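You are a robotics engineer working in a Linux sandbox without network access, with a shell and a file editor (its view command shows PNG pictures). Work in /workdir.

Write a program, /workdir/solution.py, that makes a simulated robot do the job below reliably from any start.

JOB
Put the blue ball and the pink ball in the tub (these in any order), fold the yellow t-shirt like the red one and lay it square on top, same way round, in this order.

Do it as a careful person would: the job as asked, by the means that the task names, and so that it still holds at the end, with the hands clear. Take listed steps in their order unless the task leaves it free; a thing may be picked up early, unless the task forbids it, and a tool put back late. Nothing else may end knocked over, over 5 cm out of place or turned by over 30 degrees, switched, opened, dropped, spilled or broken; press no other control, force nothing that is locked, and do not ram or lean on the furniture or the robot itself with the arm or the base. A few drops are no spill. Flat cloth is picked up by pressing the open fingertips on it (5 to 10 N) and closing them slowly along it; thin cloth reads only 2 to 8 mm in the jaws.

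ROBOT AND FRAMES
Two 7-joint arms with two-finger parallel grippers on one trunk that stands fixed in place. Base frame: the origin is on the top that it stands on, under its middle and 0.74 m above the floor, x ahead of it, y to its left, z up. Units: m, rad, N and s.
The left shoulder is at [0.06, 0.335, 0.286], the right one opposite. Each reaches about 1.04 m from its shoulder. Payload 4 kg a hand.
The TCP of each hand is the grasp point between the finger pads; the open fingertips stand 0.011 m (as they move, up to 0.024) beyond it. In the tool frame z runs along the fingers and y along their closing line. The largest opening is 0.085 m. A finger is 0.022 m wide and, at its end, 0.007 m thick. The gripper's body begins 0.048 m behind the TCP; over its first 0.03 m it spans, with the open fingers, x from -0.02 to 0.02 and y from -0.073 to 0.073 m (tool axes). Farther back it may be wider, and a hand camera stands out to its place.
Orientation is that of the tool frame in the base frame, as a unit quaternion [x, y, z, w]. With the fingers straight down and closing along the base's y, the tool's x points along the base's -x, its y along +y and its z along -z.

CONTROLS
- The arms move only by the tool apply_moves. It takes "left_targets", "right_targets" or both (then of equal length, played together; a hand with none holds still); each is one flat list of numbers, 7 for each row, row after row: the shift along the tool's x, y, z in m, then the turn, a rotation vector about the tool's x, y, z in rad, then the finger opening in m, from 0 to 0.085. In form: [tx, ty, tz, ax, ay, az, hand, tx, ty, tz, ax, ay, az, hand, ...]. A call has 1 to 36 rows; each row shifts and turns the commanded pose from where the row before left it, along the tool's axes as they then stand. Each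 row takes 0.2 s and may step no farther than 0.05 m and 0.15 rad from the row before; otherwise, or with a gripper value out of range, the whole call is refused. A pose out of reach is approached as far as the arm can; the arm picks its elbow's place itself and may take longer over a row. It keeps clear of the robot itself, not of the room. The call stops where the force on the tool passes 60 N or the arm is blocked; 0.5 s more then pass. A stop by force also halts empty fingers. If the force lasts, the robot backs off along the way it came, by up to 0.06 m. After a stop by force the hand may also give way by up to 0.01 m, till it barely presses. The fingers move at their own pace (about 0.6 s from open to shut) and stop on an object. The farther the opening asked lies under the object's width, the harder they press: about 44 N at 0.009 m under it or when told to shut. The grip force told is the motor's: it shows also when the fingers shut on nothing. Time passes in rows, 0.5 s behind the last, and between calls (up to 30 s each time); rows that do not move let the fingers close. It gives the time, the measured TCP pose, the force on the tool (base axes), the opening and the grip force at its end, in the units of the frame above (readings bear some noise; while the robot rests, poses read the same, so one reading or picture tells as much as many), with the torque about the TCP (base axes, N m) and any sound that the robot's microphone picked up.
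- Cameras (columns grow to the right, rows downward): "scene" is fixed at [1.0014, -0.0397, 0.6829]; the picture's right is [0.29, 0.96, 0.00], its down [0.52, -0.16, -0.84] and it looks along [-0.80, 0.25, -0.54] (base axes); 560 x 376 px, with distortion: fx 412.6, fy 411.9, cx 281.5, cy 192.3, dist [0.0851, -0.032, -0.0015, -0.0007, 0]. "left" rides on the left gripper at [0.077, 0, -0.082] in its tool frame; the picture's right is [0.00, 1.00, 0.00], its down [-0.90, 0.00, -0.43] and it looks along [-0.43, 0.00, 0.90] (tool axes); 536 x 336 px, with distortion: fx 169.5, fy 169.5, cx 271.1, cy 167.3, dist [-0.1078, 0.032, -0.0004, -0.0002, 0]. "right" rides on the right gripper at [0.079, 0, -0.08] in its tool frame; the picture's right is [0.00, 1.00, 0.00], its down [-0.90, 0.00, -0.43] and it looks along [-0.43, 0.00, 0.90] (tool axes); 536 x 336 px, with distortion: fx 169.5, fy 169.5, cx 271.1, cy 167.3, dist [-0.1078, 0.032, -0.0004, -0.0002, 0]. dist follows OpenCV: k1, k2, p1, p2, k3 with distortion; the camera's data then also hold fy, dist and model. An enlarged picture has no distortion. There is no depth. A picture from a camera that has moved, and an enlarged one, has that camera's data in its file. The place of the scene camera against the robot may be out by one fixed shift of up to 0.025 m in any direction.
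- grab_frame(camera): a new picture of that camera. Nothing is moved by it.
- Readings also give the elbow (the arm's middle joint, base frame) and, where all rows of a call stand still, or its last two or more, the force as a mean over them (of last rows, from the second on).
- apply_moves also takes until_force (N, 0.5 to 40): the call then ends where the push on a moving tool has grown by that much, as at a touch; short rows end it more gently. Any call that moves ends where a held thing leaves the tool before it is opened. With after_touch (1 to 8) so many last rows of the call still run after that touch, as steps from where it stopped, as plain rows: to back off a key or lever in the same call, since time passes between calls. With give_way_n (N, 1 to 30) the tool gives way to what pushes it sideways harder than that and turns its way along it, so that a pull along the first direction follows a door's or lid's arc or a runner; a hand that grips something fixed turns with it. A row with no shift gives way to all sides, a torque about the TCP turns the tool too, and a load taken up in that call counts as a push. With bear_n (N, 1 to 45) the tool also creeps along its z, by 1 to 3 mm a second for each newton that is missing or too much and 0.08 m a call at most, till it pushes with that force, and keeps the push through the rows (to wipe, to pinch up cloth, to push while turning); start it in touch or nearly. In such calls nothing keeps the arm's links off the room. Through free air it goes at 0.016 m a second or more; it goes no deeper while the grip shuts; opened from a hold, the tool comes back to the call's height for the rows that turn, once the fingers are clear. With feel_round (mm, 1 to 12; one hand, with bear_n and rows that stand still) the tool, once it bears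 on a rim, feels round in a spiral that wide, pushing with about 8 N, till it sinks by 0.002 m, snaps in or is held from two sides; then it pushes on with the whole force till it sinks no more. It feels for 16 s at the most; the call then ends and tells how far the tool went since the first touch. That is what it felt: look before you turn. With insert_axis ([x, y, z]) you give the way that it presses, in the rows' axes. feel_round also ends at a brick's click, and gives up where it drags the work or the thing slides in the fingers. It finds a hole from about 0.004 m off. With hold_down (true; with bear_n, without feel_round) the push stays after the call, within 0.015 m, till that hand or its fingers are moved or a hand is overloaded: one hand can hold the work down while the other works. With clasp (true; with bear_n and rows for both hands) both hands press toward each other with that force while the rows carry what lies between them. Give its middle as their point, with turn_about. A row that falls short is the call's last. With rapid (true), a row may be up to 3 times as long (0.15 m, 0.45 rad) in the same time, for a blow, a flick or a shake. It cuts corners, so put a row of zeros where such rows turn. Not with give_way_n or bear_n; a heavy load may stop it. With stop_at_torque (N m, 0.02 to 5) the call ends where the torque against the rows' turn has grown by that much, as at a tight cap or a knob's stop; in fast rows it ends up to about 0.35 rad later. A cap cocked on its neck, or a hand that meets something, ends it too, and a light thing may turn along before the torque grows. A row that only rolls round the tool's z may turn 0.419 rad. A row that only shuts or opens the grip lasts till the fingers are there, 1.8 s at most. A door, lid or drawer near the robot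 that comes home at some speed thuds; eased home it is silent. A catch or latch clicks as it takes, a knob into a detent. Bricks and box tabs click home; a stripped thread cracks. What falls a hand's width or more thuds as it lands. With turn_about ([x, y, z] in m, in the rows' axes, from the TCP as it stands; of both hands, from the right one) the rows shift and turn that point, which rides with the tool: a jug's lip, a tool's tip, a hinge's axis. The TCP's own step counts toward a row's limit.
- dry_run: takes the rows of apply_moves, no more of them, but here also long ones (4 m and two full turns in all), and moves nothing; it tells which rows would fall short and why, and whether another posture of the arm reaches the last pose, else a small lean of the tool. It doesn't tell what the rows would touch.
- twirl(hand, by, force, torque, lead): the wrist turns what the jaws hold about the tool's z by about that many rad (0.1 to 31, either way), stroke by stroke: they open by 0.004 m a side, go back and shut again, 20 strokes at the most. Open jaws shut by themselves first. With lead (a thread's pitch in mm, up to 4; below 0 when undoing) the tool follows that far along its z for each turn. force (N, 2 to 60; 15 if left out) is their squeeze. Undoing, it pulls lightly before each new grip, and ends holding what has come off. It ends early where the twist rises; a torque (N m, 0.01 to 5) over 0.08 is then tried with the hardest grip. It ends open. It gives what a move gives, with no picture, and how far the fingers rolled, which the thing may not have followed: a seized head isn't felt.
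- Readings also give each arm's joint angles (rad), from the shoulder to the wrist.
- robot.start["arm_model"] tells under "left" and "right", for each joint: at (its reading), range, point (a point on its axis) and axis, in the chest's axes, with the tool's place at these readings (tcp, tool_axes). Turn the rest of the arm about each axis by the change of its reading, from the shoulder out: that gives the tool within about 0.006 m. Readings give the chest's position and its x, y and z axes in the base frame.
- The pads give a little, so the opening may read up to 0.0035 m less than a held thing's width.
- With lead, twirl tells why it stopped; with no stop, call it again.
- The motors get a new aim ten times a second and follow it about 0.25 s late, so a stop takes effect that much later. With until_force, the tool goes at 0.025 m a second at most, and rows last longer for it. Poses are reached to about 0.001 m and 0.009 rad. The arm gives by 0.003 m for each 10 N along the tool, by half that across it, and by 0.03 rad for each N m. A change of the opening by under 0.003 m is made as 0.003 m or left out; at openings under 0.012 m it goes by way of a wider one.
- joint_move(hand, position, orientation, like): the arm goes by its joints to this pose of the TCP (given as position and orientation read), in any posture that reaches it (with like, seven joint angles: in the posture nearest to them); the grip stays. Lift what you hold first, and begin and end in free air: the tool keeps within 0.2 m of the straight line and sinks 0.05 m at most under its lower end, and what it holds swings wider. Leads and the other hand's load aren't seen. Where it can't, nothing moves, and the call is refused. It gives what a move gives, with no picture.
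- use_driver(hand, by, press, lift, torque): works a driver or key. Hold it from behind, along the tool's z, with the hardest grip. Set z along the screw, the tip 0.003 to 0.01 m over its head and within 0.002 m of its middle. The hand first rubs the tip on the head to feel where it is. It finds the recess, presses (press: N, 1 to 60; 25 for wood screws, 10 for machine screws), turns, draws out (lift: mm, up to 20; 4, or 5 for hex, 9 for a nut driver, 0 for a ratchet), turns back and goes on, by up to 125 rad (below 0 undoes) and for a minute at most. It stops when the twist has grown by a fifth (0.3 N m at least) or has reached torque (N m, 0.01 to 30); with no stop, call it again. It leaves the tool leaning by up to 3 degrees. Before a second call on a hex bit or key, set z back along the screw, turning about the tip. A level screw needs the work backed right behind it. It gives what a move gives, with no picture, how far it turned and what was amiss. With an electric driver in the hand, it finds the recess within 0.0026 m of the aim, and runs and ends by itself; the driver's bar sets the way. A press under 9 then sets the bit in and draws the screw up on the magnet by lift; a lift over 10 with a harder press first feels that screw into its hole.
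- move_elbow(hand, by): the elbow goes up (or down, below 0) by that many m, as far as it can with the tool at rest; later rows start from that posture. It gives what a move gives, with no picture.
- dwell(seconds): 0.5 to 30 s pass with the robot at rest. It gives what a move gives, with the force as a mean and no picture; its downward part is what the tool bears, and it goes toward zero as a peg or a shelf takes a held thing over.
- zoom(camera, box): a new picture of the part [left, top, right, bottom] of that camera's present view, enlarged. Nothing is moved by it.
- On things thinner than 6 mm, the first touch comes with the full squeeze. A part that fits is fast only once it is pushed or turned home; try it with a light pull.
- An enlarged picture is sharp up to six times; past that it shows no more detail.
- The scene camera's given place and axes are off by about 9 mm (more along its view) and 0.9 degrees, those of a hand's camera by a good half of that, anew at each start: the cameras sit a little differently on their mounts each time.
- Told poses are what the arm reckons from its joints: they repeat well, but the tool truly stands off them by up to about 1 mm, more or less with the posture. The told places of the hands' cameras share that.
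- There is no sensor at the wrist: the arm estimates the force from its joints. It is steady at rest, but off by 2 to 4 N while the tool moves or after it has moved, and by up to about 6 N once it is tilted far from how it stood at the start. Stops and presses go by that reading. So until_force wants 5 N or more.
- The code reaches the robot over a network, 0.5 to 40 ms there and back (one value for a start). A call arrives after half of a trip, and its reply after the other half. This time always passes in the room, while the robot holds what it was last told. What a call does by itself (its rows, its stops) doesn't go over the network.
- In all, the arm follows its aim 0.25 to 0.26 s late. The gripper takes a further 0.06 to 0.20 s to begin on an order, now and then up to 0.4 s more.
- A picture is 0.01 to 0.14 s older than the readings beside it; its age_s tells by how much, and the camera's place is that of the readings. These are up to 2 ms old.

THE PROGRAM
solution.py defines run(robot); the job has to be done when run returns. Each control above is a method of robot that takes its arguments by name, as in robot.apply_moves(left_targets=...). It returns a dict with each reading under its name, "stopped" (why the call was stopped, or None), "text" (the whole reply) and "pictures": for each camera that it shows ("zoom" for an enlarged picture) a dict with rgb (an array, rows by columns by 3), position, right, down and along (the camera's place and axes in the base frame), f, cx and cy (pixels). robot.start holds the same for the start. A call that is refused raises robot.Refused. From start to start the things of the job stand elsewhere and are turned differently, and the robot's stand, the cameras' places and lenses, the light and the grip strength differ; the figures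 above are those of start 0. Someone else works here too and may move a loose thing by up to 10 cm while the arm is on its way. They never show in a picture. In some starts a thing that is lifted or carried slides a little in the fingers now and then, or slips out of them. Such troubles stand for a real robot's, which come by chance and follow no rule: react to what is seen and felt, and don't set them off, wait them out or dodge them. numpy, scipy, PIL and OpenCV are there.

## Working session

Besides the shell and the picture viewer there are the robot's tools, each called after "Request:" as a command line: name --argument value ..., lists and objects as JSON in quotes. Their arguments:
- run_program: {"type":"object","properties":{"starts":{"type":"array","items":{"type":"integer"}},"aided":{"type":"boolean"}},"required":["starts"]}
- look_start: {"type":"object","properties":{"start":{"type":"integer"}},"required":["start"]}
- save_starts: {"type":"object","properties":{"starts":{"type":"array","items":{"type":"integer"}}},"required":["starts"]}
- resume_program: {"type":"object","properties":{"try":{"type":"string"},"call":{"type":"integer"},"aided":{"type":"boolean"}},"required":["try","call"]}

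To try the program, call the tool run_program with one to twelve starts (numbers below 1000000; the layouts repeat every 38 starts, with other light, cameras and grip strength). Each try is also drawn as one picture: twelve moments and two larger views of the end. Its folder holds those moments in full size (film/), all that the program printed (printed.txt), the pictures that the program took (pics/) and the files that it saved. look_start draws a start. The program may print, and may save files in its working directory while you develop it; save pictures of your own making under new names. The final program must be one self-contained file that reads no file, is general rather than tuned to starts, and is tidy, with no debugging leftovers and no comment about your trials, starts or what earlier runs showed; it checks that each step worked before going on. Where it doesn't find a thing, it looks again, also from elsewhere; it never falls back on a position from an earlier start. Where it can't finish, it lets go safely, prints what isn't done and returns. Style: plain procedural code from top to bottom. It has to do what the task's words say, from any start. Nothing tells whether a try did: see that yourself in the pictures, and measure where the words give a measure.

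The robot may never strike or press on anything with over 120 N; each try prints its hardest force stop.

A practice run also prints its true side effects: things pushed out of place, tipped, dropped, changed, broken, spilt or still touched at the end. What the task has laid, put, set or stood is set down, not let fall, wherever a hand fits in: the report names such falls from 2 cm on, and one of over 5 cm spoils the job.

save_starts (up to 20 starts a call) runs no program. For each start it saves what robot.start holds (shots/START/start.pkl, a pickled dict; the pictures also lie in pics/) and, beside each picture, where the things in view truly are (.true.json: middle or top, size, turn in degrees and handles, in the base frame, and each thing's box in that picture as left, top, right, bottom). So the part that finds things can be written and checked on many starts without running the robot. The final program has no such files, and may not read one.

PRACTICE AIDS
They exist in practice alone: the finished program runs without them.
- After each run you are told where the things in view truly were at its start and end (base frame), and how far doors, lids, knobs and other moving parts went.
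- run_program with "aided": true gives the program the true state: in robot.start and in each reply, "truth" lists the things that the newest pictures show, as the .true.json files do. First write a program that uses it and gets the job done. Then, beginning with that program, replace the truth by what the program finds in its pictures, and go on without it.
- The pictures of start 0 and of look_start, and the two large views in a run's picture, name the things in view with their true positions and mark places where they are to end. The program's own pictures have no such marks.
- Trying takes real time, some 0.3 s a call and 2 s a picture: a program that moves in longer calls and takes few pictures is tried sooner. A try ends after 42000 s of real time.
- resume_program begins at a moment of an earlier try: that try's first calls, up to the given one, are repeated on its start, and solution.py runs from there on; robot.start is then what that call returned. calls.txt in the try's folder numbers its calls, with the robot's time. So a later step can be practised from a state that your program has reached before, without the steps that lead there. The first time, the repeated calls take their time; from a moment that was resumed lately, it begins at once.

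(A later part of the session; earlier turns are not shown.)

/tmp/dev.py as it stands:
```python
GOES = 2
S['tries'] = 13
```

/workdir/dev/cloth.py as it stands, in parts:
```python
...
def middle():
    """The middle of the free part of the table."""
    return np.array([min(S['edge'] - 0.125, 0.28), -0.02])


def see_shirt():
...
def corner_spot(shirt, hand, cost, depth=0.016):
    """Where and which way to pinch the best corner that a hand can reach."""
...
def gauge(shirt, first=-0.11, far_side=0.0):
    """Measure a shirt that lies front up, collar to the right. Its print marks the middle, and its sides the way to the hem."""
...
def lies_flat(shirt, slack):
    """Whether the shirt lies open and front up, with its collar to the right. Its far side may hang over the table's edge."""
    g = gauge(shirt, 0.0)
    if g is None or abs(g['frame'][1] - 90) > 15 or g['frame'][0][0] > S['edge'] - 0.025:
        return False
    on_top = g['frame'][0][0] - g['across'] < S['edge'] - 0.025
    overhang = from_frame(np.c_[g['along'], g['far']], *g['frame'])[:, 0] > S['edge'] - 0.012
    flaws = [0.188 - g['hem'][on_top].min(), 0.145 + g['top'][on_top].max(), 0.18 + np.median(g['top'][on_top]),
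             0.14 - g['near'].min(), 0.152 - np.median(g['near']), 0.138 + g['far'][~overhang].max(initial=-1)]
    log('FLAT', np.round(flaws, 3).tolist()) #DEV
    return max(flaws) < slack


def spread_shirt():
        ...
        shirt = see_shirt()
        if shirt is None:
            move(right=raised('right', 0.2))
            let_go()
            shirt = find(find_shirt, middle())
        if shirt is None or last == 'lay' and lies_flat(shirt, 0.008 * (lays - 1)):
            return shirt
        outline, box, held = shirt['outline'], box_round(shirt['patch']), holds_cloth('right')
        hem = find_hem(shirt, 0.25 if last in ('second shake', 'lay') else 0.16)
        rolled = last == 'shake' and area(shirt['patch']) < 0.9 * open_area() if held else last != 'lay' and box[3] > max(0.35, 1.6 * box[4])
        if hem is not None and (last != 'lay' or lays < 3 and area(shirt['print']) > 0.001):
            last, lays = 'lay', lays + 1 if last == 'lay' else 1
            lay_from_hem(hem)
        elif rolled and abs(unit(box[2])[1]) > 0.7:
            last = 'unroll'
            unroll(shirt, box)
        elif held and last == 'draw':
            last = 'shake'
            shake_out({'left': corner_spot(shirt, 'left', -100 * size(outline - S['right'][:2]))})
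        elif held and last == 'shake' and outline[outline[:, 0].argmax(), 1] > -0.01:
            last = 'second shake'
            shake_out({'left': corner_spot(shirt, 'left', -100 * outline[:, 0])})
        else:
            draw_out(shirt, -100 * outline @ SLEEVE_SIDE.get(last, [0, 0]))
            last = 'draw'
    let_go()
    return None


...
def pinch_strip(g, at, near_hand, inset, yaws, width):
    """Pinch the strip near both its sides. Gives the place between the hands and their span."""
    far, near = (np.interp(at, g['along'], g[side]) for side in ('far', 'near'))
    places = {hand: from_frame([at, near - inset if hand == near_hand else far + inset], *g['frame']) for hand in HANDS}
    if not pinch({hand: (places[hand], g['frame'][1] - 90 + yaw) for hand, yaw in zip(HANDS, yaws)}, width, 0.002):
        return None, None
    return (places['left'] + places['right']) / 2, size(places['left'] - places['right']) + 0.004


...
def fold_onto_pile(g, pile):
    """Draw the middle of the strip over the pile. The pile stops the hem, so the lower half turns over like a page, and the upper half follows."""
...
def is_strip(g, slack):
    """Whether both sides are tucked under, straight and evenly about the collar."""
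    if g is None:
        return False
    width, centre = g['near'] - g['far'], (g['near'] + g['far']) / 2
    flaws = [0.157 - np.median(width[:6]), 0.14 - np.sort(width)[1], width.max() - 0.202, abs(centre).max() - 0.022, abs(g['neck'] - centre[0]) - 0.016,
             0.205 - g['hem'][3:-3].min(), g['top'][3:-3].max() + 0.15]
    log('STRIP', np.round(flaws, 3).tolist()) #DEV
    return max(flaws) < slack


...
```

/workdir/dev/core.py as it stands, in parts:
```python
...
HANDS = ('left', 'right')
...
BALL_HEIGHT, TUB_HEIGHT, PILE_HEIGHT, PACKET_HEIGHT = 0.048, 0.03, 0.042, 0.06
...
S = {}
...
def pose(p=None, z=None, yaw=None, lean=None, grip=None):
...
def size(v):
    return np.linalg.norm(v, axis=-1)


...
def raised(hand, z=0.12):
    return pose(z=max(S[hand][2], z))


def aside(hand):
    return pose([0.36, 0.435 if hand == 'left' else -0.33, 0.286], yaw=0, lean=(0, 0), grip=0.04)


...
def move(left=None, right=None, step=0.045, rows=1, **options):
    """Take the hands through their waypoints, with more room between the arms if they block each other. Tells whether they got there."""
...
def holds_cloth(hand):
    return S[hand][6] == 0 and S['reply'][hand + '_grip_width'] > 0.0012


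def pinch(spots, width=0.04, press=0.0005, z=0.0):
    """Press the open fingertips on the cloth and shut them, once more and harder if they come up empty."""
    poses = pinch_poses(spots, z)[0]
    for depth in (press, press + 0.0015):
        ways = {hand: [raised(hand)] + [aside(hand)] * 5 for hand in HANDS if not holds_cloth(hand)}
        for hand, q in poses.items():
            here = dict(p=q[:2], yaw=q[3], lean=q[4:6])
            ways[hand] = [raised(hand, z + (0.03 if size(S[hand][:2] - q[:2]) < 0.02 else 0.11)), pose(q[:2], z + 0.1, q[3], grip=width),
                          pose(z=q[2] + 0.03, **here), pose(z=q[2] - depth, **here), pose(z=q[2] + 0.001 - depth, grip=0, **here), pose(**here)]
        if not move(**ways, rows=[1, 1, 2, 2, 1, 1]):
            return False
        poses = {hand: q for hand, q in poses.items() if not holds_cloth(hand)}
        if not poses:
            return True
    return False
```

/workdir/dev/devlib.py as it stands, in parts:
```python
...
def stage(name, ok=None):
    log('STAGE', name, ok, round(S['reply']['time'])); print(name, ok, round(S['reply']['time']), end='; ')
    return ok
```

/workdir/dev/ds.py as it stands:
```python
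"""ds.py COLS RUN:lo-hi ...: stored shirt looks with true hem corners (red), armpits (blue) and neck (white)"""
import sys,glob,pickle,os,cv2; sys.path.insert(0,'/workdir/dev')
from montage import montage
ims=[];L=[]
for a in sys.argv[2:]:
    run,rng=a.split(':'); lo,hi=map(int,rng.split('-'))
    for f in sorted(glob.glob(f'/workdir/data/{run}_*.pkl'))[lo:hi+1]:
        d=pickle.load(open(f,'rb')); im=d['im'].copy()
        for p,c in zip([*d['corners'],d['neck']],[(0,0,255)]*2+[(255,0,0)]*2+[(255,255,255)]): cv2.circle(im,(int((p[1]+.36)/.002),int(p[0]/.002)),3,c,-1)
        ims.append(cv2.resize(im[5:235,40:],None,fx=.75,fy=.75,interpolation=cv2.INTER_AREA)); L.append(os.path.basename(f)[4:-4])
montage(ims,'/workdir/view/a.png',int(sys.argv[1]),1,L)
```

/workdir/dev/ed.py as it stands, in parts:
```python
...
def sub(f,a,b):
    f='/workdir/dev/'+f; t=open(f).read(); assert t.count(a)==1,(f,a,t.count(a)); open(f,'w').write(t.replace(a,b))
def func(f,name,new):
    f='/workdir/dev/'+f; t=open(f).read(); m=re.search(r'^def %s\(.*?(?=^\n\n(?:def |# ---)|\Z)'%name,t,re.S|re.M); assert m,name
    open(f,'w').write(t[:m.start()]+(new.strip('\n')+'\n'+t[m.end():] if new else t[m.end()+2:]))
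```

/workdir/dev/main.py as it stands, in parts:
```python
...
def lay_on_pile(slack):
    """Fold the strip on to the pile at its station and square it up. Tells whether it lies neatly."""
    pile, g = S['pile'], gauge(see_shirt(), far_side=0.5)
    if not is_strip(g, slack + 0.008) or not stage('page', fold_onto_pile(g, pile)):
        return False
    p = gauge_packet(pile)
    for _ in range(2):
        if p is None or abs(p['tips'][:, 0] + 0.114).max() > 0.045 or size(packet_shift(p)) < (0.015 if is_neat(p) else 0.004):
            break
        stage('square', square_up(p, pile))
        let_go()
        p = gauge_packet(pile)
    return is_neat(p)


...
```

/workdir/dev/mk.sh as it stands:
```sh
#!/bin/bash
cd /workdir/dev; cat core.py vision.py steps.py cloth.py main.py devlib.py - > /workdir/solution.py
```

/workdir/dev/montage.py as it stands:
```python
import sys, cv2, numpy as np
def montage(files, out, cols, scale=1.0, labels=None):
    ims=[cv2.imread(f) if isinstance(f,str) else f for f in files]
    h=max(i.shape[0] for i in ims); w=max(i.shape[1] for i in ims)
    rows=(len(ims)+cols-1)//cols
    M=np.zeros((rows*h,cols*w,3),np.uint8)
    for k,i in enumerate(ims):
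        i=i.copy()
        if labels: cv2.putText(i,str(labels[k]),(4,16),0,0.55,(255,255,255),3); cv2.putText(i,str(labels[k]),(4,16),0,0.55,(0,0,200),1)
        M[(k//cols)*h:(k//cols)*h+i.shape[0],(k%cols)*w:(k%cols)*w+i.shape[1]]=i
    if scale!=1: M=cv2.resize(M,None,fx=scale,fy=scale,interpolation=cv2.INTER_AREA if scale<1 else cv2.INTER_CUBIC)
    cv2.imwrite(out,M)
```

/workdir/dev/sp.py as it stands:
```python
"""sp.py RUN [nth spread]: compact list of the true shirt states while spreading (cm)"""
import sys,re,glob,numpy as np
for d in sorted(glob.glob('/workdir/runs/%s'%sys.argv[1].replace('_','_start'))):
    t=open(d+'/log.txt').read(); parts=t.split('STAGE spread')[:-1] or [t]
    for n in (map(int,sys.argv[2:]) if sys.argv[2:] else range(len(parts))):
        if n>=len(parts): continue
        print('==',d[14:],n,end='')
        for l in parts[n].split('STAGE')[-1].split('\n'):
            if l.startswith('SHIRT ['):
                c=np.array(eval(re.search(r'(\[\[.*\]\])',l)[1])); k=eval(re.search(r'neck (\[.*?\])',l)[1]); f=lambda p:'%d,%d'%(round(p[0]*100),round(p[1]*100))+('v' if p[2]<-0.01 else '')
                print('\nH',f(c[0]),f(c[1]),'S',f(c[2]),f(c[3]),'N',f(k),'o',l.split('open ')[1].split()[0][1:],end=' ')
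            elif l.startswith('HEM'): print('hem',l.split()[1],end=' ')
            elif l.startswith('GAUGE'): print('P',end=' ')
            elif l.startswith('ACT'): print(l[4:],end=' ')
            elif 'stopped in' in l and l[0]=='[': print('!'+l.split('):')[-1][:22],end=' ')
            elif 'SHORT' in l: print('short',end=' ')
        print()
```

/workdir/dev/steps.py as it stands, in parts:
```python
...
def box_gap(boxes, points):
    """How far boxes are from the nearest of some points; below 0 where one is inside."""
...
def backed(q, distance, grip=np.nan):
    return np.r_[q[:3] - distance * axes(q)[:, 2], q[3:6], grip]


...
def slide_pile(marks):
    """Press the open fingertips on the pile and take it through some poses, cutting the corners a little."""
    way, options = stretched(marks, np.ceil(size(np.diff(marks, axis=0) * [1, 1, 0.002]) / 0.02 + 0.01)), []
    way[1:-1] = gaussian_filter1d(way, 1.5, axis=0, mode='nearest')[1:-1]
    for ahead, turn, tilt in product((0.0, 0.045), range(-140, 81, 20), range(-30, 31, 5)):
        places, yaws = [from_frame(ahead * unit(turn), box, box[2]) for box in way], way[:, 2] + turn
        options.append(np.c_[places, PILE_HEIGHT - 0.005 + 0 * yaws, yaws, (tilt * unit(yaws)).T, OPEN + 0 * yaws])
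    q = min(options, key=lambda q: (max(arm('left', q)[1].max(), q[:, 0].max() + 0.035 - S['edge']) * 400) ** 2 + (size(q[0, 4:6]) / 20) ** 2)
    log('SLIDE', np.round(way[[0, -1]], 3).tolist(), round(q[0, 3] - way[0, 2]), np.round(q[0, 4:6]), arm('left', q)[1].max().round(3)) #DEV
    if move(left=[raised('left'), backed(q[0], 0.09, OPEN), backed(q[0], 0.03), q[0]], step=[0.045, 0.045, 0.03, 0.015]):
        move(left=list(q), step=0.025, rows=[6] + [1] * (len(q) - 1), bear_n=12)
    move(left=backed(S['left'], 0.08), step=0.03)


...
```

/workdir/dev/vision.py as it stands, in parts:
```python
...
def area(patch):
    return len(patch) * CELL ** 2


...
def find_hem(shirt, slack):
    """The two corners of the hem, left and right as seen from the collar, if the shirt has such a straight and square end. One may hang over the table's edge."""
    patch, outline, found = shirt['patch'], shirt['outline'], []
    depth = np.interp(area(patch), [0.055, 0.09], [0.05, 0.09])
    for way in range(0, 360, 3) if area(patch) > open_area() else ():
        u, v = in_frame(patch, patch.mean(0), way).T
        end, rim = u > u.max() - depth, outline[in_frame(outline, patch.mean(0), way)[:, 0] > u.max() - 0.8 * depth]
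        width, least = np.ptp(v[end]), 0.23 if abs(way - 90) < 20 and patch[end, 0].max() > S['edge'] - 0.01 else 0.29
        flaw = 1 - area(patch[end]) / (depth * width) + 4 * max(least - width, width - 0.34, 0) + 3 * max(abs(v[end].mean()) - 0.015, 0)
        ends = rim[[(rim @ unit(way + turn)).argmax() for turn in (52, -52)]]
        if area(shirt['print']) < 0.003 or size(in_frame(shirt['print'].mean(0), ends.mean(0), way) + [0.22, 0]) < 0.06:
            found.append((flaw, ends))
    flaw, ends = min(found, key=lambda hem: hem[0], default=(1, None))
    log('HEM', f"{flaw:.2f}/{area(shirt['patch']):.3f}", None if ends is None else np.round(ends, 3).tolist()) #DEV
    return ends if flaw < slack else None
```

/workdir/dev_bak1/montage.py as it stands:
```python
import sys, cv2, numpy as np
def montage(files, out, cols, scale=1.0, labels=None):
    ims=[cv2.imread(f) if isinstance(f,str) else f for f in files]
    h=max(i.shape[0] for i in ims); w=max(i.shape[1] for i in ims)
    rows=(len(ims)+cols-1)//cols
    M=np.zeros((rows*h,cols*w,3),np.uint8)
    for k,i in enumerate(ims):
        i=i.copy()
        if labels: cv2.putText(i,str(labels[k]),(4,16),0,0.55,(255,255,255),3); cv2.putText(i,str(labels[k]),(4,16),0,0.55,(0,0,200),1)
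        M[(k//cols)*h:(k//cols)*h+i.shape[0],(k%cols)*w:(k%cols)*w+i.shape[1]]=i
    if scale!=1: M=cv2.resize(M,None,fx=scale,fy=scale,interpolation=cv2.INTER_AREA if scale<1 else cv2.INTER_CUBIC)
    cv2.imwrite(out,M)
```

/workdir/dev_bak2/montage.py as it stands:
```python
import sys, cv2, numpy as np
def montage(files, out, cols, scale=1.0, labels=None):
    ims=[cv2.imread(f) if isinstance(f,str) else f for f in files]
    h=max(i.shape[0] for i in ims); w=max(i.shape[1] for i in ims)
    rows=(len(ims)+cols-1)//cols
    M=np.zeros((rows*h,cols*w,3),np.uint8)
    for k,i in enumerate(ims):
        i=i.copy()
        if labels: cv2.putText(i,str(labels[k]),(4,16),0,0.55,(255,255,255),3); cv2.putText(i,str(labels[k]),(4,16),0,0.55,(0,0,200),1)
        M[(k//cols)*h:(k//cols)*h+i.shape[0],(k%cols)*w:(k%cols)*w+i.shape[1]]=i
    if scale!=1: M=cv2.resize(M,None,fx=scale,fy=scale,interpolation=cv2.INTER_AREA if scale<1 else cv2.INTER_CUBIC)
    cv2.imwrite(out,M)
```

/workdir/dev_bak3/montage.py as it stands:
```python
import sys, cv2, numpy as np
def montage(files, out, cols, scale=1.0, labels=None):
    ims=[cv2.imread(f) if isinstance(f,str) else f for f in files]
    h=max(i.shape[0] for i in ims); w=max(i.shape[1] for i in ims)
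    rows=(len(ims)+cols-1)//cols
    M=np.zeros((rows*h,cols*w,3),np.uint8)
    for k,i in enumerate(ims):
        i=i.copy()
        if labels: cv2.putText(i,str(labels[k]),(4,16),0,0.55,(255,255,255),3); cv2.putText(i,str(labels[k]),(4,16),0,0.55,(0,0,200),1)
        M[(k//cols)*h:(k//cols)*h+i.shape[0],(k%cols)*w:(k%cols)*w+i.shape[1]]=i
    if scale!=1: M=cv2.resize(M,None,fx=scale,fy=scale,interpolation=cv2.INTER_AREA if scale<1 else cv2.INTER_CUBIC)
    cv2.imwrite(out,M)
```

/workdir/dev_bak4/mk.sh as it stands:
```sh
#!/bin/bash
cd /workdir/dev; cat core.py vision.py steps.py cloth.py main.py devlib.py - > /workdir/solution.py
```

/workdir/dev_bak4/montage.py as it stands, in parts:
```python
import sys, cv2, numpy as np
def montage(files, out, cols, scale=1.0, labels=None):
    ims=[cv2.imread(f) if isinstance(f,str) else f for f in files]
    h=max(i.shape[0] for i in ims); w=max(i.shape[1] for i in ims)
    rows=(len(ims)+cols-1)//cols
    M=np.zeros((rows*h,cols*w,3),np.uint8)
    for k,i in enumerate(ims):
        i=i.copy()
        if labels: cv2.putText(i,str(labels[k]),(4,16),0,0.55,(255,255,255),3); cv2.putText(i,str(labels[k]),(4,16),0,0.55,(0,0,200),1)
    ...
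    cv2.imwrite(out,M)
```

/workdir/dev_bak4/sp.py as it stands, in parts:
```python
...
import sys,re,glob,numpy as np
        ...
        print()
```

```bash
cd /workdir; python dev/ds.py 4 057_37:3-6 057_2:3-5
```

```text
(no output)
```

View /workdir/view/a.png

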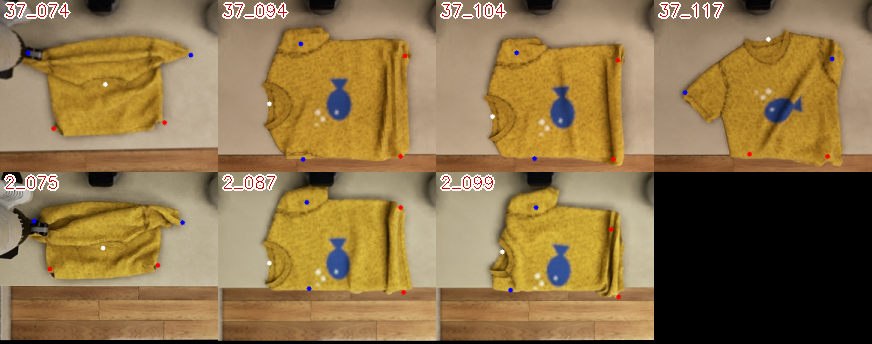

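```bash
cd /workdir; for d in runs/05[0-7]_*; do echo "$(basename $d | sed s/start//): $(grep -E '^(FLAT|STRIP|STAGE (spread|neat|page|square))' $d/log.txt | sed -E 's/STAGE //; s/-0\.[0-9]+/-/g; s/, /,/g; s/True/T/; s/False/F/; s/ [0-9]+$//; s/\[-(,-)+\]/ok/' | tr '\n' ';')"; done | cut -c1-330
```

```text
050_24: 
051_24: 
052_5: square T;
053_0: spread T;STRIP [-,-,-,0.012,-,-,-];spread F;
053_1: spread T;STRIP [0.001,-,-,0.005,0.006,-,-];spread T;STRIP ok;STRIP ok;page T;square T;neat T;
053_3: spread T;STRIP ok;STRIP ok;page T;square T;neat T;
053_4: spread T;STRIP ok;STRIP ok;page T;square F;square F;neat F;spread F;
053_6: spread T;STRIP [-,0.003,-,0.001,-,-,-];spread T;STRIP ok;STRIP ok;page T;square T;neat F;spread F;
053_8: spread T;STRIP ok;STRIP ok;page T;neat T;
054_1: spread T;STRIP ok;spread T;STRIP ok;
055_12: FLAT [-,-,0.004,-,-,-];spread T;STRIP ok;STRIP ok;page T;neat T;
055_19: 
055_2: spread F;
055_21: FLAT ok;spread T;STRIP ok;STRIP ok;page T;square T;neat F;FLAT [0.188,0.119,0.054,0.063,0.072,0.041];spread F;
055_27: FLAT ok;spread T;STRIP ok;STRIP ok;page T;neat T;
055_31: FLAT ok;spread T;STRIP ok;STRIP ok;page T;square T;neat T;
055_37: spread F;
055_9: FLAT ok;spread T;STRIP ok;STRIP ok;page T;square T;neat T;
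056_11: FLAT ok;spread T;STRIP ok;FLAT [0.188,-,-,0.054,0.064,0.065];FLAT [0.004,-,0.013,-,-,-];FLAT [0.016,-,-,-,-,-];spread T;STRIP [-,-,-,0.006,-,0.009,-];FLAT [0.188,0.145,0.0,0.036,0.044,0.095];spread F;
056_13: FLAT ok;spread T;STRIP [0.002,-,-,-,-,-,-];FLAT [0.188,0.145,-,0.074,0.083,0.059];FLAT [-,0.003,0.025,-,-,-];FLAT [-,-,0.0,-,-,-];spread T;STRIP ok;STRIP ok;page T;neat T;
056_2: spread F;
056_23: FLAT ok;spread T;STRIP ok;FLAT [0.188,0.145,-,0.062,0.073,0.066];spread F;
056_37: FLAT ok;spread T;STRIP ok;FLAT [0.188,0.145,-,0.064,0.075,0.064];spread F;
056_7: FLAT ok;spread T;STRIP ok;FLAT [0.114,-,-,0.052,0.062,0.073];spread F;
057_10: spread F;
057_11: FLAT ok;spread T;STRIP ok;FLAT ok;spread T;STRIP ok;STRIP ok;page T;square T;neat T;
057_2: FLAT [0.017,-,-,-,-,-];FLAT [0.029,-,0.017,-,-,-];spread F;
057_23: FLAT ok;spread T;STRIP ok;FLAT ok;spread T;STRIP ok;STRIP ok;page T;neat T;
057_37: FLAT [0.008,-,-,-,-,-];FLAT [0.036,-,-,-,-,-];FLAT [0.05,0.011,-,-,-,-];FLAT ok;spread T;STRIP ok;FLAT ok;spread T;STRIP ok;STRIP ok;page T;square F;square T;neat F;FLAT ok;spread T;STRIP ok;STRIP ok;page F;neat F;
057_7: FLAT ok;spread T;FLAT ok;spread T;STRIP ok;STRIP ok;page T;neat T;
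```

```bash
cd /workdir; python dev/sp.py '057_10' 0 | sed -E 's/ S .* o / o /; s/hem //'; python dev/ds.py 6 057_10:0-15
```

```text
== 057_start10 0
H 19,-10 16,-10 o .23 1.00/0.032 D[  2 -12] 
H 19,1 20,-12 o .29 1.00/0.047 l[20  0] 
H 14,19 9,-4 o .41 0.25/0.058 l[30  8] 
H 21,5 11,-16 o .31 1.00/0.038 D[13 17] 
H 19,-5 21,0 o .31 1.00/0.041 l[19 -2] 
H 12,11 11,19 o .46 0.39/0.066 D[ 30 -12] 
H 31,7 29,1 o .37 0.43/0.058 l[30  7] 
H 16,21 20,11 o .3 1.00/0.042 l[22 10] r[ 19 -17] 
H 20,13 17,15 o .31 1.00/0.036 D[ 20 -15] 
H 26,-9 31,-18 o .27 1.00/0.043 l[22 -3] 
H 17,11 18,-1 o .25 1.00/0.034 l[19 12] r[ 20 -12] 
H 20,12 24,-13 o .28 1.00/0.033 D[ 24 -13] 
H 15,-11 25,-32 o .42 0.34/0.065 l[30  6] 
H 17,-6 14,-21 o .34 1.00/0.049 l[22 20] 
H 20,-4 14,-22 o .33 1.00/0.048 D[15 21] 
H 22,-3 29,-1v o .34 1.00/0.049 l[30 -2] 
```

View /workdir/view/a.png

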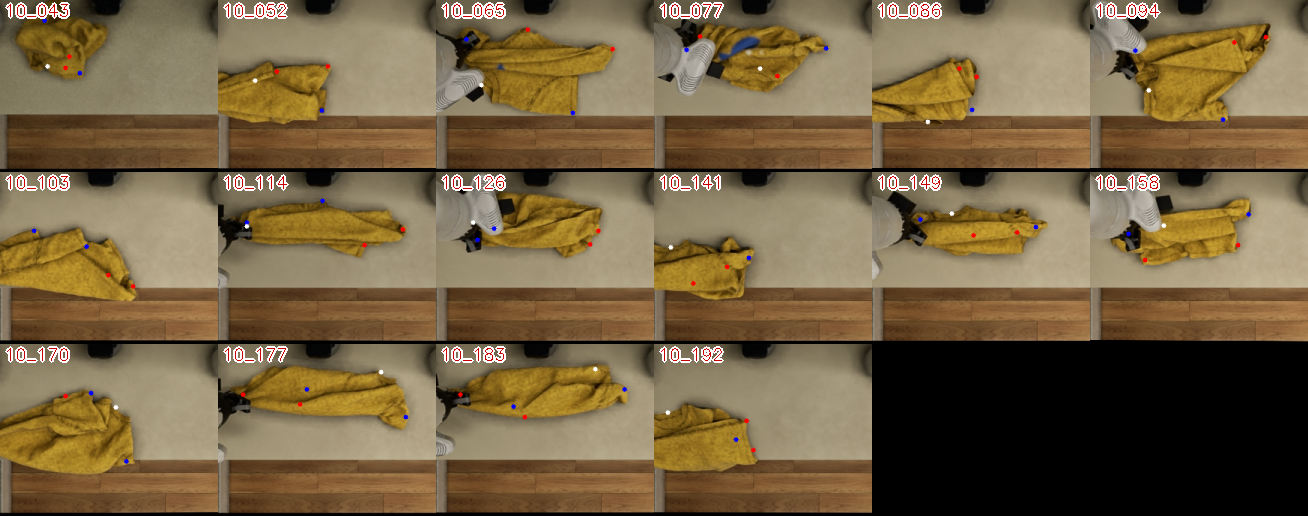

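```bash
cd /workdir; cat runs/05[3-7]_*/log.txt | grep -oE "w=0\.(0|00[0-2][0-9]?) " | sort | uniq -c | tr '\n' ' '; echo; grep -hE "^PACK" runs/05[3-7]_*/log.txt | cut -c1-200
```

```text
     78 w=0.0        1 w=0.0007        1 w=0.0008        1 w=0.0011        4 w=0.0012        4 w=0.0013        4 w=0.0014        1 w=0.0015       13 w=0.0016        9 w=0.0017       45 w=0.0019       88 w=0.002       29 w=0.0021       10 w=0.0022       25 w=0.0023       78 w=0.0024       77 w=0.0025       21 w=0.0026       12 w=0.0027       93 w=0.0028      192 w=0.0029  
PACK tips -119 -3 -97 95 | shoulders -100 -27 -73 92 | fold 103 107 107 105 107 | far -95 -105 -107 -105 -101 -97 -93 -89 -87 | near 111 107 103 101 97 95 95 93 93 | [-0.    -0.045] False
PACK tips -115 -53 -117 51 | shoulders -91 -71 -93 63 | fold 101 103 105 97 95 | far -97 -107 -107 -105 -103 -99 -93 -89 -87 | near 85 85 81 77 83 85 87 95 81 | [-0.    -0.009] True
PACK tips -101 -30 -83 86 | shoulders -80 -54 -58 93 | fold 121 121 125 123 127 | far -78 -80 -84 -84 -84 -84 -84 -84 -82 | near 108 112 108 104 100 100 100 96 96 | [-0.02  -0.014] False
PACK tips -109 -32 -105 72 | shoulders -86 -66 -81 80 | fold 107 101 107 113 111 | far -92 -92 -90 -90 -90 -88 -88 -90 -94 | near 102 102 100 98 100 98 98 96 96 | [-0.    -0.008] True
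PACK tips -131 -51 -131 45 | shoulders -107 -67 -107 69 | fold 97 111 111 115 113 | far -87 -87 -87 -85 -85 -85 -85 -85 -83 | near 95 99 105 103 103 99 99 97 95 | [-0.     0.009] True
PACK tips -127 -39 -119 53 | shoulders -104 -53 -94 60 | fold 133 137 135 137 121 | far -83 -83 -85 -83 -83 -85 -91 -93 -95 | near 87 91 93 95 95 95 93 89 87 | [-0.006  0.   ] False
PACK tips -131 -33 -121 57 | shoulders -109 -51 -97 60 | fold 133 137 135 137 121 | far -83 -83 -85 -85 -87 -89 -93 -95 -97 | near 87 93 93 95 93 93 93 89 85 | [-0.004 -0.002] False
PACK tips -125 -41 -121 53 | shoulders -102 -57 -96 71 | fold 83 83 105 97 105 | far -77 -77 -77 -77 -75 -75 -71 -77 -71 | near 97 105 107 107 105 103 99 97 97 | [-0.     0.006] False
PACK tips -115 -53 -115 59 | shoulders -91 -59 -91 81 | fold 81 105 107 97 99 | far -79 -77 -77 -73 -75 -73 -77 -81 -51 | near 99 105 107 107 105 103 99 99 97 | [-0.     0.002] False
PACK tips -109 -42 -109 60 | shoulders -85 -62 -85 82 | fold 103 105 107 107 99 | far -82 -84 -84 -82 -80 -84 -84 -84 -84 | near 100 100 100 98 96 96 96 94 94 | [-0.    -0.004] True
PACK tips -101 -63 -105 35 | shoulders -76 -81 -82 69 | fold 103 105 107 115 113 | far -101 -99 -97 -95 -95 -93 -93 -91 -91 | near 91 95 97 97 99 99 97 97 97 | [-0.004  0.009] True
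PACK tips -100 -64 -102 38 | shoulders -76 -66 -79 64 | fold 114 112 114 100 108 | far -86 -86 -88 -88 -88 -88 -88 -80 -82 | near 84 86 124 118 108 106 108 104 104 | [-0.005  0.014] False
PACK tips -112 -42 -110 56 | shoulders -88 -54 -86 80 | fold 98 96 104 114 118 | far -76 -76 -76 -76 -78 -80 -80 -82 -86 | near 100 98 134 122 110 106 106 104 106 | [-0. -0.] False
PACK tips -114 -63 -118 37 | shoulders -90 -71 -95 67 | fold 106 100 102 108 106 | far -99 -97 -97 -95 -93 -93 -93 -87 -91 | near 91 91 91 91 91 91 91 93 93 | [-0.     0.002] True
PACK tips -115 -59 -115 45 | shoulders -91 -69 -91 65 | fold 111 115 115 121 123 | far -91 -91 -89 -89 -87 -87 -83 -85 -85 | near 87 103 103 103 103 103 101 99 97 | [-0.001  0.012] True
PACK tips -129 -37 -119 65 | shoulders -107 -55 -93 82 | fold 95 97 107 113 115 | far -79 -81 -81 -83 -83 -85 -89 -89 -85 | near 101 103 103 101 101 101 99 97 97 | [-0.    -0.006] True
PACK tips -117 -25 -115 69 | shoulders -94 -51 -91 71 | fold 105 107 103 99 101 | far -97 -97 -91 -89 -89 -85 -85 -81 -83 | near 91 93 93 91 89 89 89 85 83 | [-0.   -0.02] False
PACK tips -121 -51 -121 51 | shoulders -97 -69 -97 55 | fold 99 97 101 97 91 | far -93 -99 -93 -91 -91 -89 -87 -87 -85 | near 91 91 89 87 87 87 87 83 83 | [-0.     0.004] True
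PACK tips -96 -63 -106 41 | shoulders -71 -72 -84 67 | fold 110 108 108 100 106 | far -91 -89 -85 -83 -81 -79 -75 -73 -77 | near 87 89 89 89 89 89 87 85 85 | [-0.003  0.006] True
PACK tips -121 -31 -111 71 | shoulders -99 -49 -86 80 | fold 107 97 105 103 103 | far -97 -97 -93 -89 -87 -85 -81 -81 -81 | near 99 99 97 95 91 89 91 87 87 | [-0.    -0.023] True
PACK tips -119 -49 -121 49 | shoulders -95 -73 -97 65 | fold 99 99 91 97 91 | far -97 -97 -95 -91 -87 -85 -81 -83 -85 | near 83 87 87 89 89 89 91 89 85 | [-0.    -0.002] True
PACK tips -127 -33 -119 67 | shoulders -105 -63 -93 85 | fold 91 105 107 97 95 | far -85 -85 -83 -79 -77 -77 -79 -81 -83 | near 103 99 99 97 95 91 89 89 83 | [-0.    -0.009] True
PACK tips -125 -11 -107 85 | shoulders -103 -25 -82 90 | fold 95 95 93 91 101 | far -81 -91 -87 -85 -83 -81 -79 -77 -79 | near 109 105 101 97 95 93 87 85 87 | [-0.    -0.041] False
PACK tips -117 -47 -111 65 | shoulders -94 -59 -87 58 | fold 87 109 115 115 117 | far -87 -91 -93 -91 -91 -91 -95 -99 -77 | near 69 65 63 61 61 65 69 69 59 | [-0.    -0.012] False
PACK tips -119 -45 -115 55 | shoulders -96 -61 -91 54 | fold 83 109 115 113 115 | far -91 -91 -91 -93 -93 -95 -97 -103 -37 | near 63 61 57 55 59 63 65 65 59 | [-0.   -0.01] False
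PACK tips -110 -56 -104 44 | shoulders -86 -64 -78 77 | fold 114 116 118 124 124 | far -86 -84 -84 -84 -86 -86 -86 -84 -84 | near 98 108 106 106 106 104 100 98 94 | [-0.008  0.006] True
```

```bash
cd /workdir/dev; cat ed.py; cp -r /workdir/dev /workdir/dev_bak5; python - <<'EOF'
from ed import *
sub('core.py', "S['reply'][hand + '_grip_width'] > 0.0012", "S['reply'][hand + '_grip_width'] > 0.0005")
sub('core.py', "        poses = {hand: q for hand, q in poses.items() if not holds_cloth(hand)}", "        poses = {hand: np.r_[q[:2] + 0.008 * q[4:6] / max(size(q[4:6]), 10), q[2:]] for hand, q in poses.items() if not holds_cloth(hand)}")
func('cloth.py', 'let_go', '''def height_under(place):
    return PILE_HEIGHT if S.get('pile') is not None and box_gap(S['pile'], [place[:2]]) < 0.02 else 0


def let_go(hands=HANDS):
    """Lower what the hands hold, open them and lift them off."""
    empty = [hand for hand in hands if S[hand][6] == 0 and not holds_cloth(hand)]
    if empty:
        move(**{hand: [pose(grip=0.03), raised(hand), aside(hand)] for hand in empty})
    hands = [hand for hand in hands if holds_cloth(hand)]
    if any(S[hand][2] > 0.1 for hand in hands):
        shift = middle() - np.mean([S[hand][:2] for hand in hands], 0)
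        move(**{hand: pose(S[hand][:2] + shift, 0.06) for hand in hands})
    if hands:
        back = max(np.mean([S[hand][0] for hand in hands]) - S['edge'] + 0.05, 0)
        move(**{hand: [pose([S[hand][0] - back], height_under(S[hand]) + 0.008), pose(grip=0.04), pose(), pose(z=0.11)] for hand in hands}, step=[0.03, 1, 1, 0.04])
''')
sub('cloth.py', "return (places['left'] + places['right']) / 2, size(places['left'] - places['right']) + 0.004", "return (places['left'] + places['right']) / 2, size(S['left'][:2] - S['right'][:2]) + 0.004")
sub('cloth.py', "0.188 - g['hem'][on_top].min()", "0.168 - g['hem'][on_top].min()")
sub('cloth.py', "0.205 - g['hem'][3:-3].min()", "0.19 - g['hem'][3:-3].min()")
sub('cloth.py', "outline[outline[:, 0].argmax(), 1] > -0.01", "outline[(outline @ [1, 0.05]).argmax(), 1] > -0.01")
sub('cloth.py', "corner_spot(shirt, 'left', -100 * outline[:, 0])", "corner_spot(shirt, 'left', -100 * outline @ [1, 0.05])")
sub('vision.py', """        width, least = np.ptp(v[end]), 0.23 if abs(way - 90) < 20 and patch[end, 0].max() > S['edge'] - 0.01 else 0.29
        flaw = 1 - area(patch[end]) / (depth * width) + 4 * max(least - width,""", """        width = np.ptp(v[end])
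        flaw = 1 - area(patch[end]) / (depth * width) + 4 * max(0.29 - width,""")
sub('vision.py', " such a straight and square end. One may hang over the table's edge.", " such a straight and square end.")
sub('cloth.py', "hem = find_hem(shirt, 0.25 if last in ('second shake', 'lay') else 0.16)", "hem = find_hem(shirt, 0.25 if last == 'second shake' else 0.16)")
sub('main.py', """    pile, g = S['pile'], gauge(see_shirt(), far_side=0.5)
    if not is_strip(g, slack + 0.008) or not stage('page', fold_onto_pile(g, pile)):
        return False
""", """    pile = S['pile']
    for _ in range(3):
        g = gauge(see_shirt(), far_side=0.5)
        if not is_strip(g, slack + 0.008) or stage('page', fold_onto_pile(g, pile)):
            break
        let_go()
""")
EOF
printf "GOES = 3\nS['tries'] = 16\n" > /tmp/dev.py; ./mk.sh < /tmp/dev.py; cd ..; python -c "import solution"; cat dev/fake.py | head -40; python dev/collect.py 056 >/dev/null; python dev/hems.py 0.3 0.1 | tail -30
```

```text
import re
def sub(f,a,b):
    f='/workdir/dev/'+f; t=open(f).read(); assert t.count(a)==1,(f,a,t.count(a)); open(f,'w').write(t.replace(a,b))
def func(f,name,new):
    f='/workdir/dev/'+f; t=open(f).read(); m=re.search(r'^def %s\(.*?(?=^\n\n(?:def |# ---)|\Z)'%name,t,re.S|re.M); assert m,name
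    open(f,'w').write(t[:m.start()]+(new.strip('\n')+'\n'+t[m.end():] if new else t[m.end()+2:]))
"""a perfect kinematic robot with the least-norm arm, printing the planner's log"""
import sys, pickle, os, numpy as np, re
sys.path.insert(0, '/workdir'); sys.path.insert(0, '/workdir/dev')
import solution as m
from solution import *
class Fake:
    class Refused(Exception): pass
    def __init__(s, k=25):
        s.start = pickle.load(open(f'/workdir/shots/{k}/start.pkl', 'rb')); s.r = dict(s.start); s.r['text'] = 'time'; s.r['stopped'] = None
    def apply_moves(s, **kw):
        s.r = dict(s.r)
        for h in HANDS:
            if h + '_targets' not in kw: continue
            rows = np.reshape(kw[h + '_targets'], (-1, 7)); p = np.array(s.r[h + '_position']); R = Rot.from_quat(s.r[h + '_orientation'])
            assert len(rows) <= 36
            for w in rows:
                assert size(w[:3]) <= 0.05 and size(w[3:6]) <= 0.15, w
                p = p + R.apply(w[:3]); R = R * Rot.from_rotvec(w[3:6])
            s.r[h + '_position'] = p; s.r[h + '_orientation'] = R.as_quat(); s.r[h + '_grip_width'] = max(rows[-1, 6], 0.004)
        s.r['time'] += 0.2 * len(rows) + 0.5
        return s.r
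    def grab_frame(s, camera): return s.start
    def zoom(s, camera, box): return {'pictures': {'zoom': s.start['pictures'][camera]}}
LOG = []
def setup(edge=0.47):
    LOG.clear(); m.log = lambda *a: LOG.append(' '.join(map(str, a)))
    m.rows_with_elbow_up = lambda h, p: len(p) - 1
    S.clear(); begin(Fake()); S['edge'] = edge
    move(left=aside('left'), right=aside('right')); LOG.clear()
def show():
    print(re.sub(r'\n     ', ' ', re.sub(r' err .*| real \d+s', '', '\n'.join(LOG)))); LOG.clear()
def worst():
    w = [(float(a), int(b)) for a, b in re.findall(r'strain ([\d.]+)@(\d+)', '\n'.join(LOG))]; LOG.clear(); return w
056_2_155 0.12/0.064 F+; 056_2_145 0.16/0.076 F-; 057_23_125 0.16/0.073 F-; 056_37_059 0.17/0.069 F-; 057_37_062 0.17/0.073 F-; 057_37_104 0.17/0.105 F-; 057_37_174 0.18/0.071 F-; 055_12_097 0.19/0.084 F-; 055_9_062 0.19/0.086 F-; 056_23_059 0.19/0.081 F-; 055_12_059 0.20/0.084 F-; 057_37_491 0.20/0.071 F-; 055_31_060 0.21/0.093 F-; 057_23_061 0.21/0.079 F-; 057_37_155 0.21/0.080 F-; 057_7_157 0.21/0.065 F-; 055_2_102 0.22/0.093 F-; 055_37_063 0.22/0.066 F-; 056_11_057 0.22/0.104 F-; 056_11_289 0.22/0.080 F-; 056_13_057 0.22/0.094 F-; 056_7_064 0.22/0.066 F-; 055_27_059 0.23/0.067 F-; 057_2_087 0.23/0.090 F-; 057_37_405 0.23/0.076 F-; 056_13_134 0.24/0.070 F-; 056_2_064 0.24/0.062 F-; 056_37_131 0.24/0.068 F-; 056_11_115 0.25/0.107 F-; 056_11_142 0.25/0.068 F-; 057_10_065 0.25/0.058 F-; 056_23_203 0.26/0.106 F-; 055_21_260 0.27/0.057 F-; 057_2_065 0.27/0.054 F-; 056_2_107 0.28/0.051 F-; 056_13_107 0.29/0.102 F-; 057_11_119 0.29/0.089 F-; 057_37_117 0.30/0.109 F-; 057_10_170 0.34/0.065 F-; 055_12_080 1.00/0.049 F-; 055_37_096 1.00/0.052 F-; 056_11_252 1.00/0.055 F-; 056_23_154 1.00/0.042 F-; 056_23_213 1.00/0.054 F-; 056_37_216 1.00/0.035 F-; 057_10_158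 1.00/0.033 F-; 057_37_432 1.00/0.041 F-; 057_37_440 1.00/0.041 F-; 057_37_465 1.00/0.047 F-; 057_7_054 1.00/0.051 F-; 055_12_104 0.04/0.088 T+; 055_31_068 0.04/0.101 T+; 056_11_065 0.04/0.092 T+; 056_13_065 0.04/0.092 T+; 057_23_141 0.04/0.092 T+; 055_12_116 0.05/0.139 T+; 055_9_070 0.05/0.089 T+; 057_11_057 0.05/0.104 T+; 057_11_135 0.05/0.101 T+; 055_2_089 0.06/0.055 T+; 056_37_067 0.06/0.072 T+; 057_37_497 0.06/0.083 T+; 055_21_082 0.07/0.112 T+; 055_21_103 0.07/0.112 T+; 055_27_067 0.07/0.085 T+; 056_11_180 0.07/0.119 T+; 056_11_189 0.07/0.120 T+; 056_11_192 0.07/0.120 T+; 056_7_112 0.07/0.112 T+; 057_23_069 0.07/0.093 T+; 057_37_262 0.07/0.090 T+; 055_37_116 0.08/0.066 T+; 056_11_163 0.08/0.134 T+; 056_13_156 0.08/0.133 T+; 056_2_114 0.08/0.069 T+; 056_7_091 0.08/0.112 T+; 057_7_164 0.08/0.064 T+; 056_7_076 0.09/0.073 T+; 057_2_075 0.09/0.063 T+; 057_37_074 0.09/0.079 T+; 055_37_153 0.10/0.063 T+; 056_13_143 0.10/0.085 T+; 056_23_067 0.10/0.082 T+; 057_37_181 0.10/0.081 T+; 055_12_067 0.11/0.091 T+; 055_21_067 0.11/0.071 T+; 056_11_150 0.11/0.078 T+; 056_2_074 0.11/0.069 T+; 056_11_201 0.12/0.102 T+; 057_7_090 0.13/0.100 T+; 055_37_075 0.15/0.069 T+; 057_7_117 0.15/0.100 T+; 057_7_076 0.16/0.064 T+; 056_7_224 0.17/0.061 T-; 057_37_289 0.17/0.103 T-; 056_11_225 0.18/0.096 T-; 056_23_142 0.18/0.074 T-; 056_11_311 0.19/0.069 T-; 057_11_101 0.20/0.108 T-; 057_37_519 0.20/0.100 T-; 055_31_116 0.21/0.104 T-; 056_11_242 0.21/0.100 T-; 055_21_110 0.22/0.092 T-; 057_11_156 0.22/0.110 T-; 057_23_107 0.25/0.106 T-; 055_27_106 0.26/0.096 T-; 056_13_200 0.27/0.103 T-; 057_23_166 0.27/0.099 T-; 057_37_221 0.27/0.100 T-; 055_21_214 0.28/0.073 T-; 055_9_120 0.28/0.100 T-; 055_12_158 0.29/0.098 T-; 056_23_107 0.29/0.099 T-
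```

```bash
cd /workdir/dev; python - <<'EOF'
from ed import *
sub('steps.py', "    move(left=backed(S['left'], 0.08), step=0.03)\n", "        S['pile'] = np.r_[way[-1], S['pile'][3:]]\n    move(left=backed(S['left'], 0.08), step=0.03)\n")
EOF
./mk.sh < /tmp/dev.py; cd ..; python -c "import solution"; nproc; df -h /workdir | tail -1
```

```text
2
/dev/vda        252G  2.3G   79G   3% /
```

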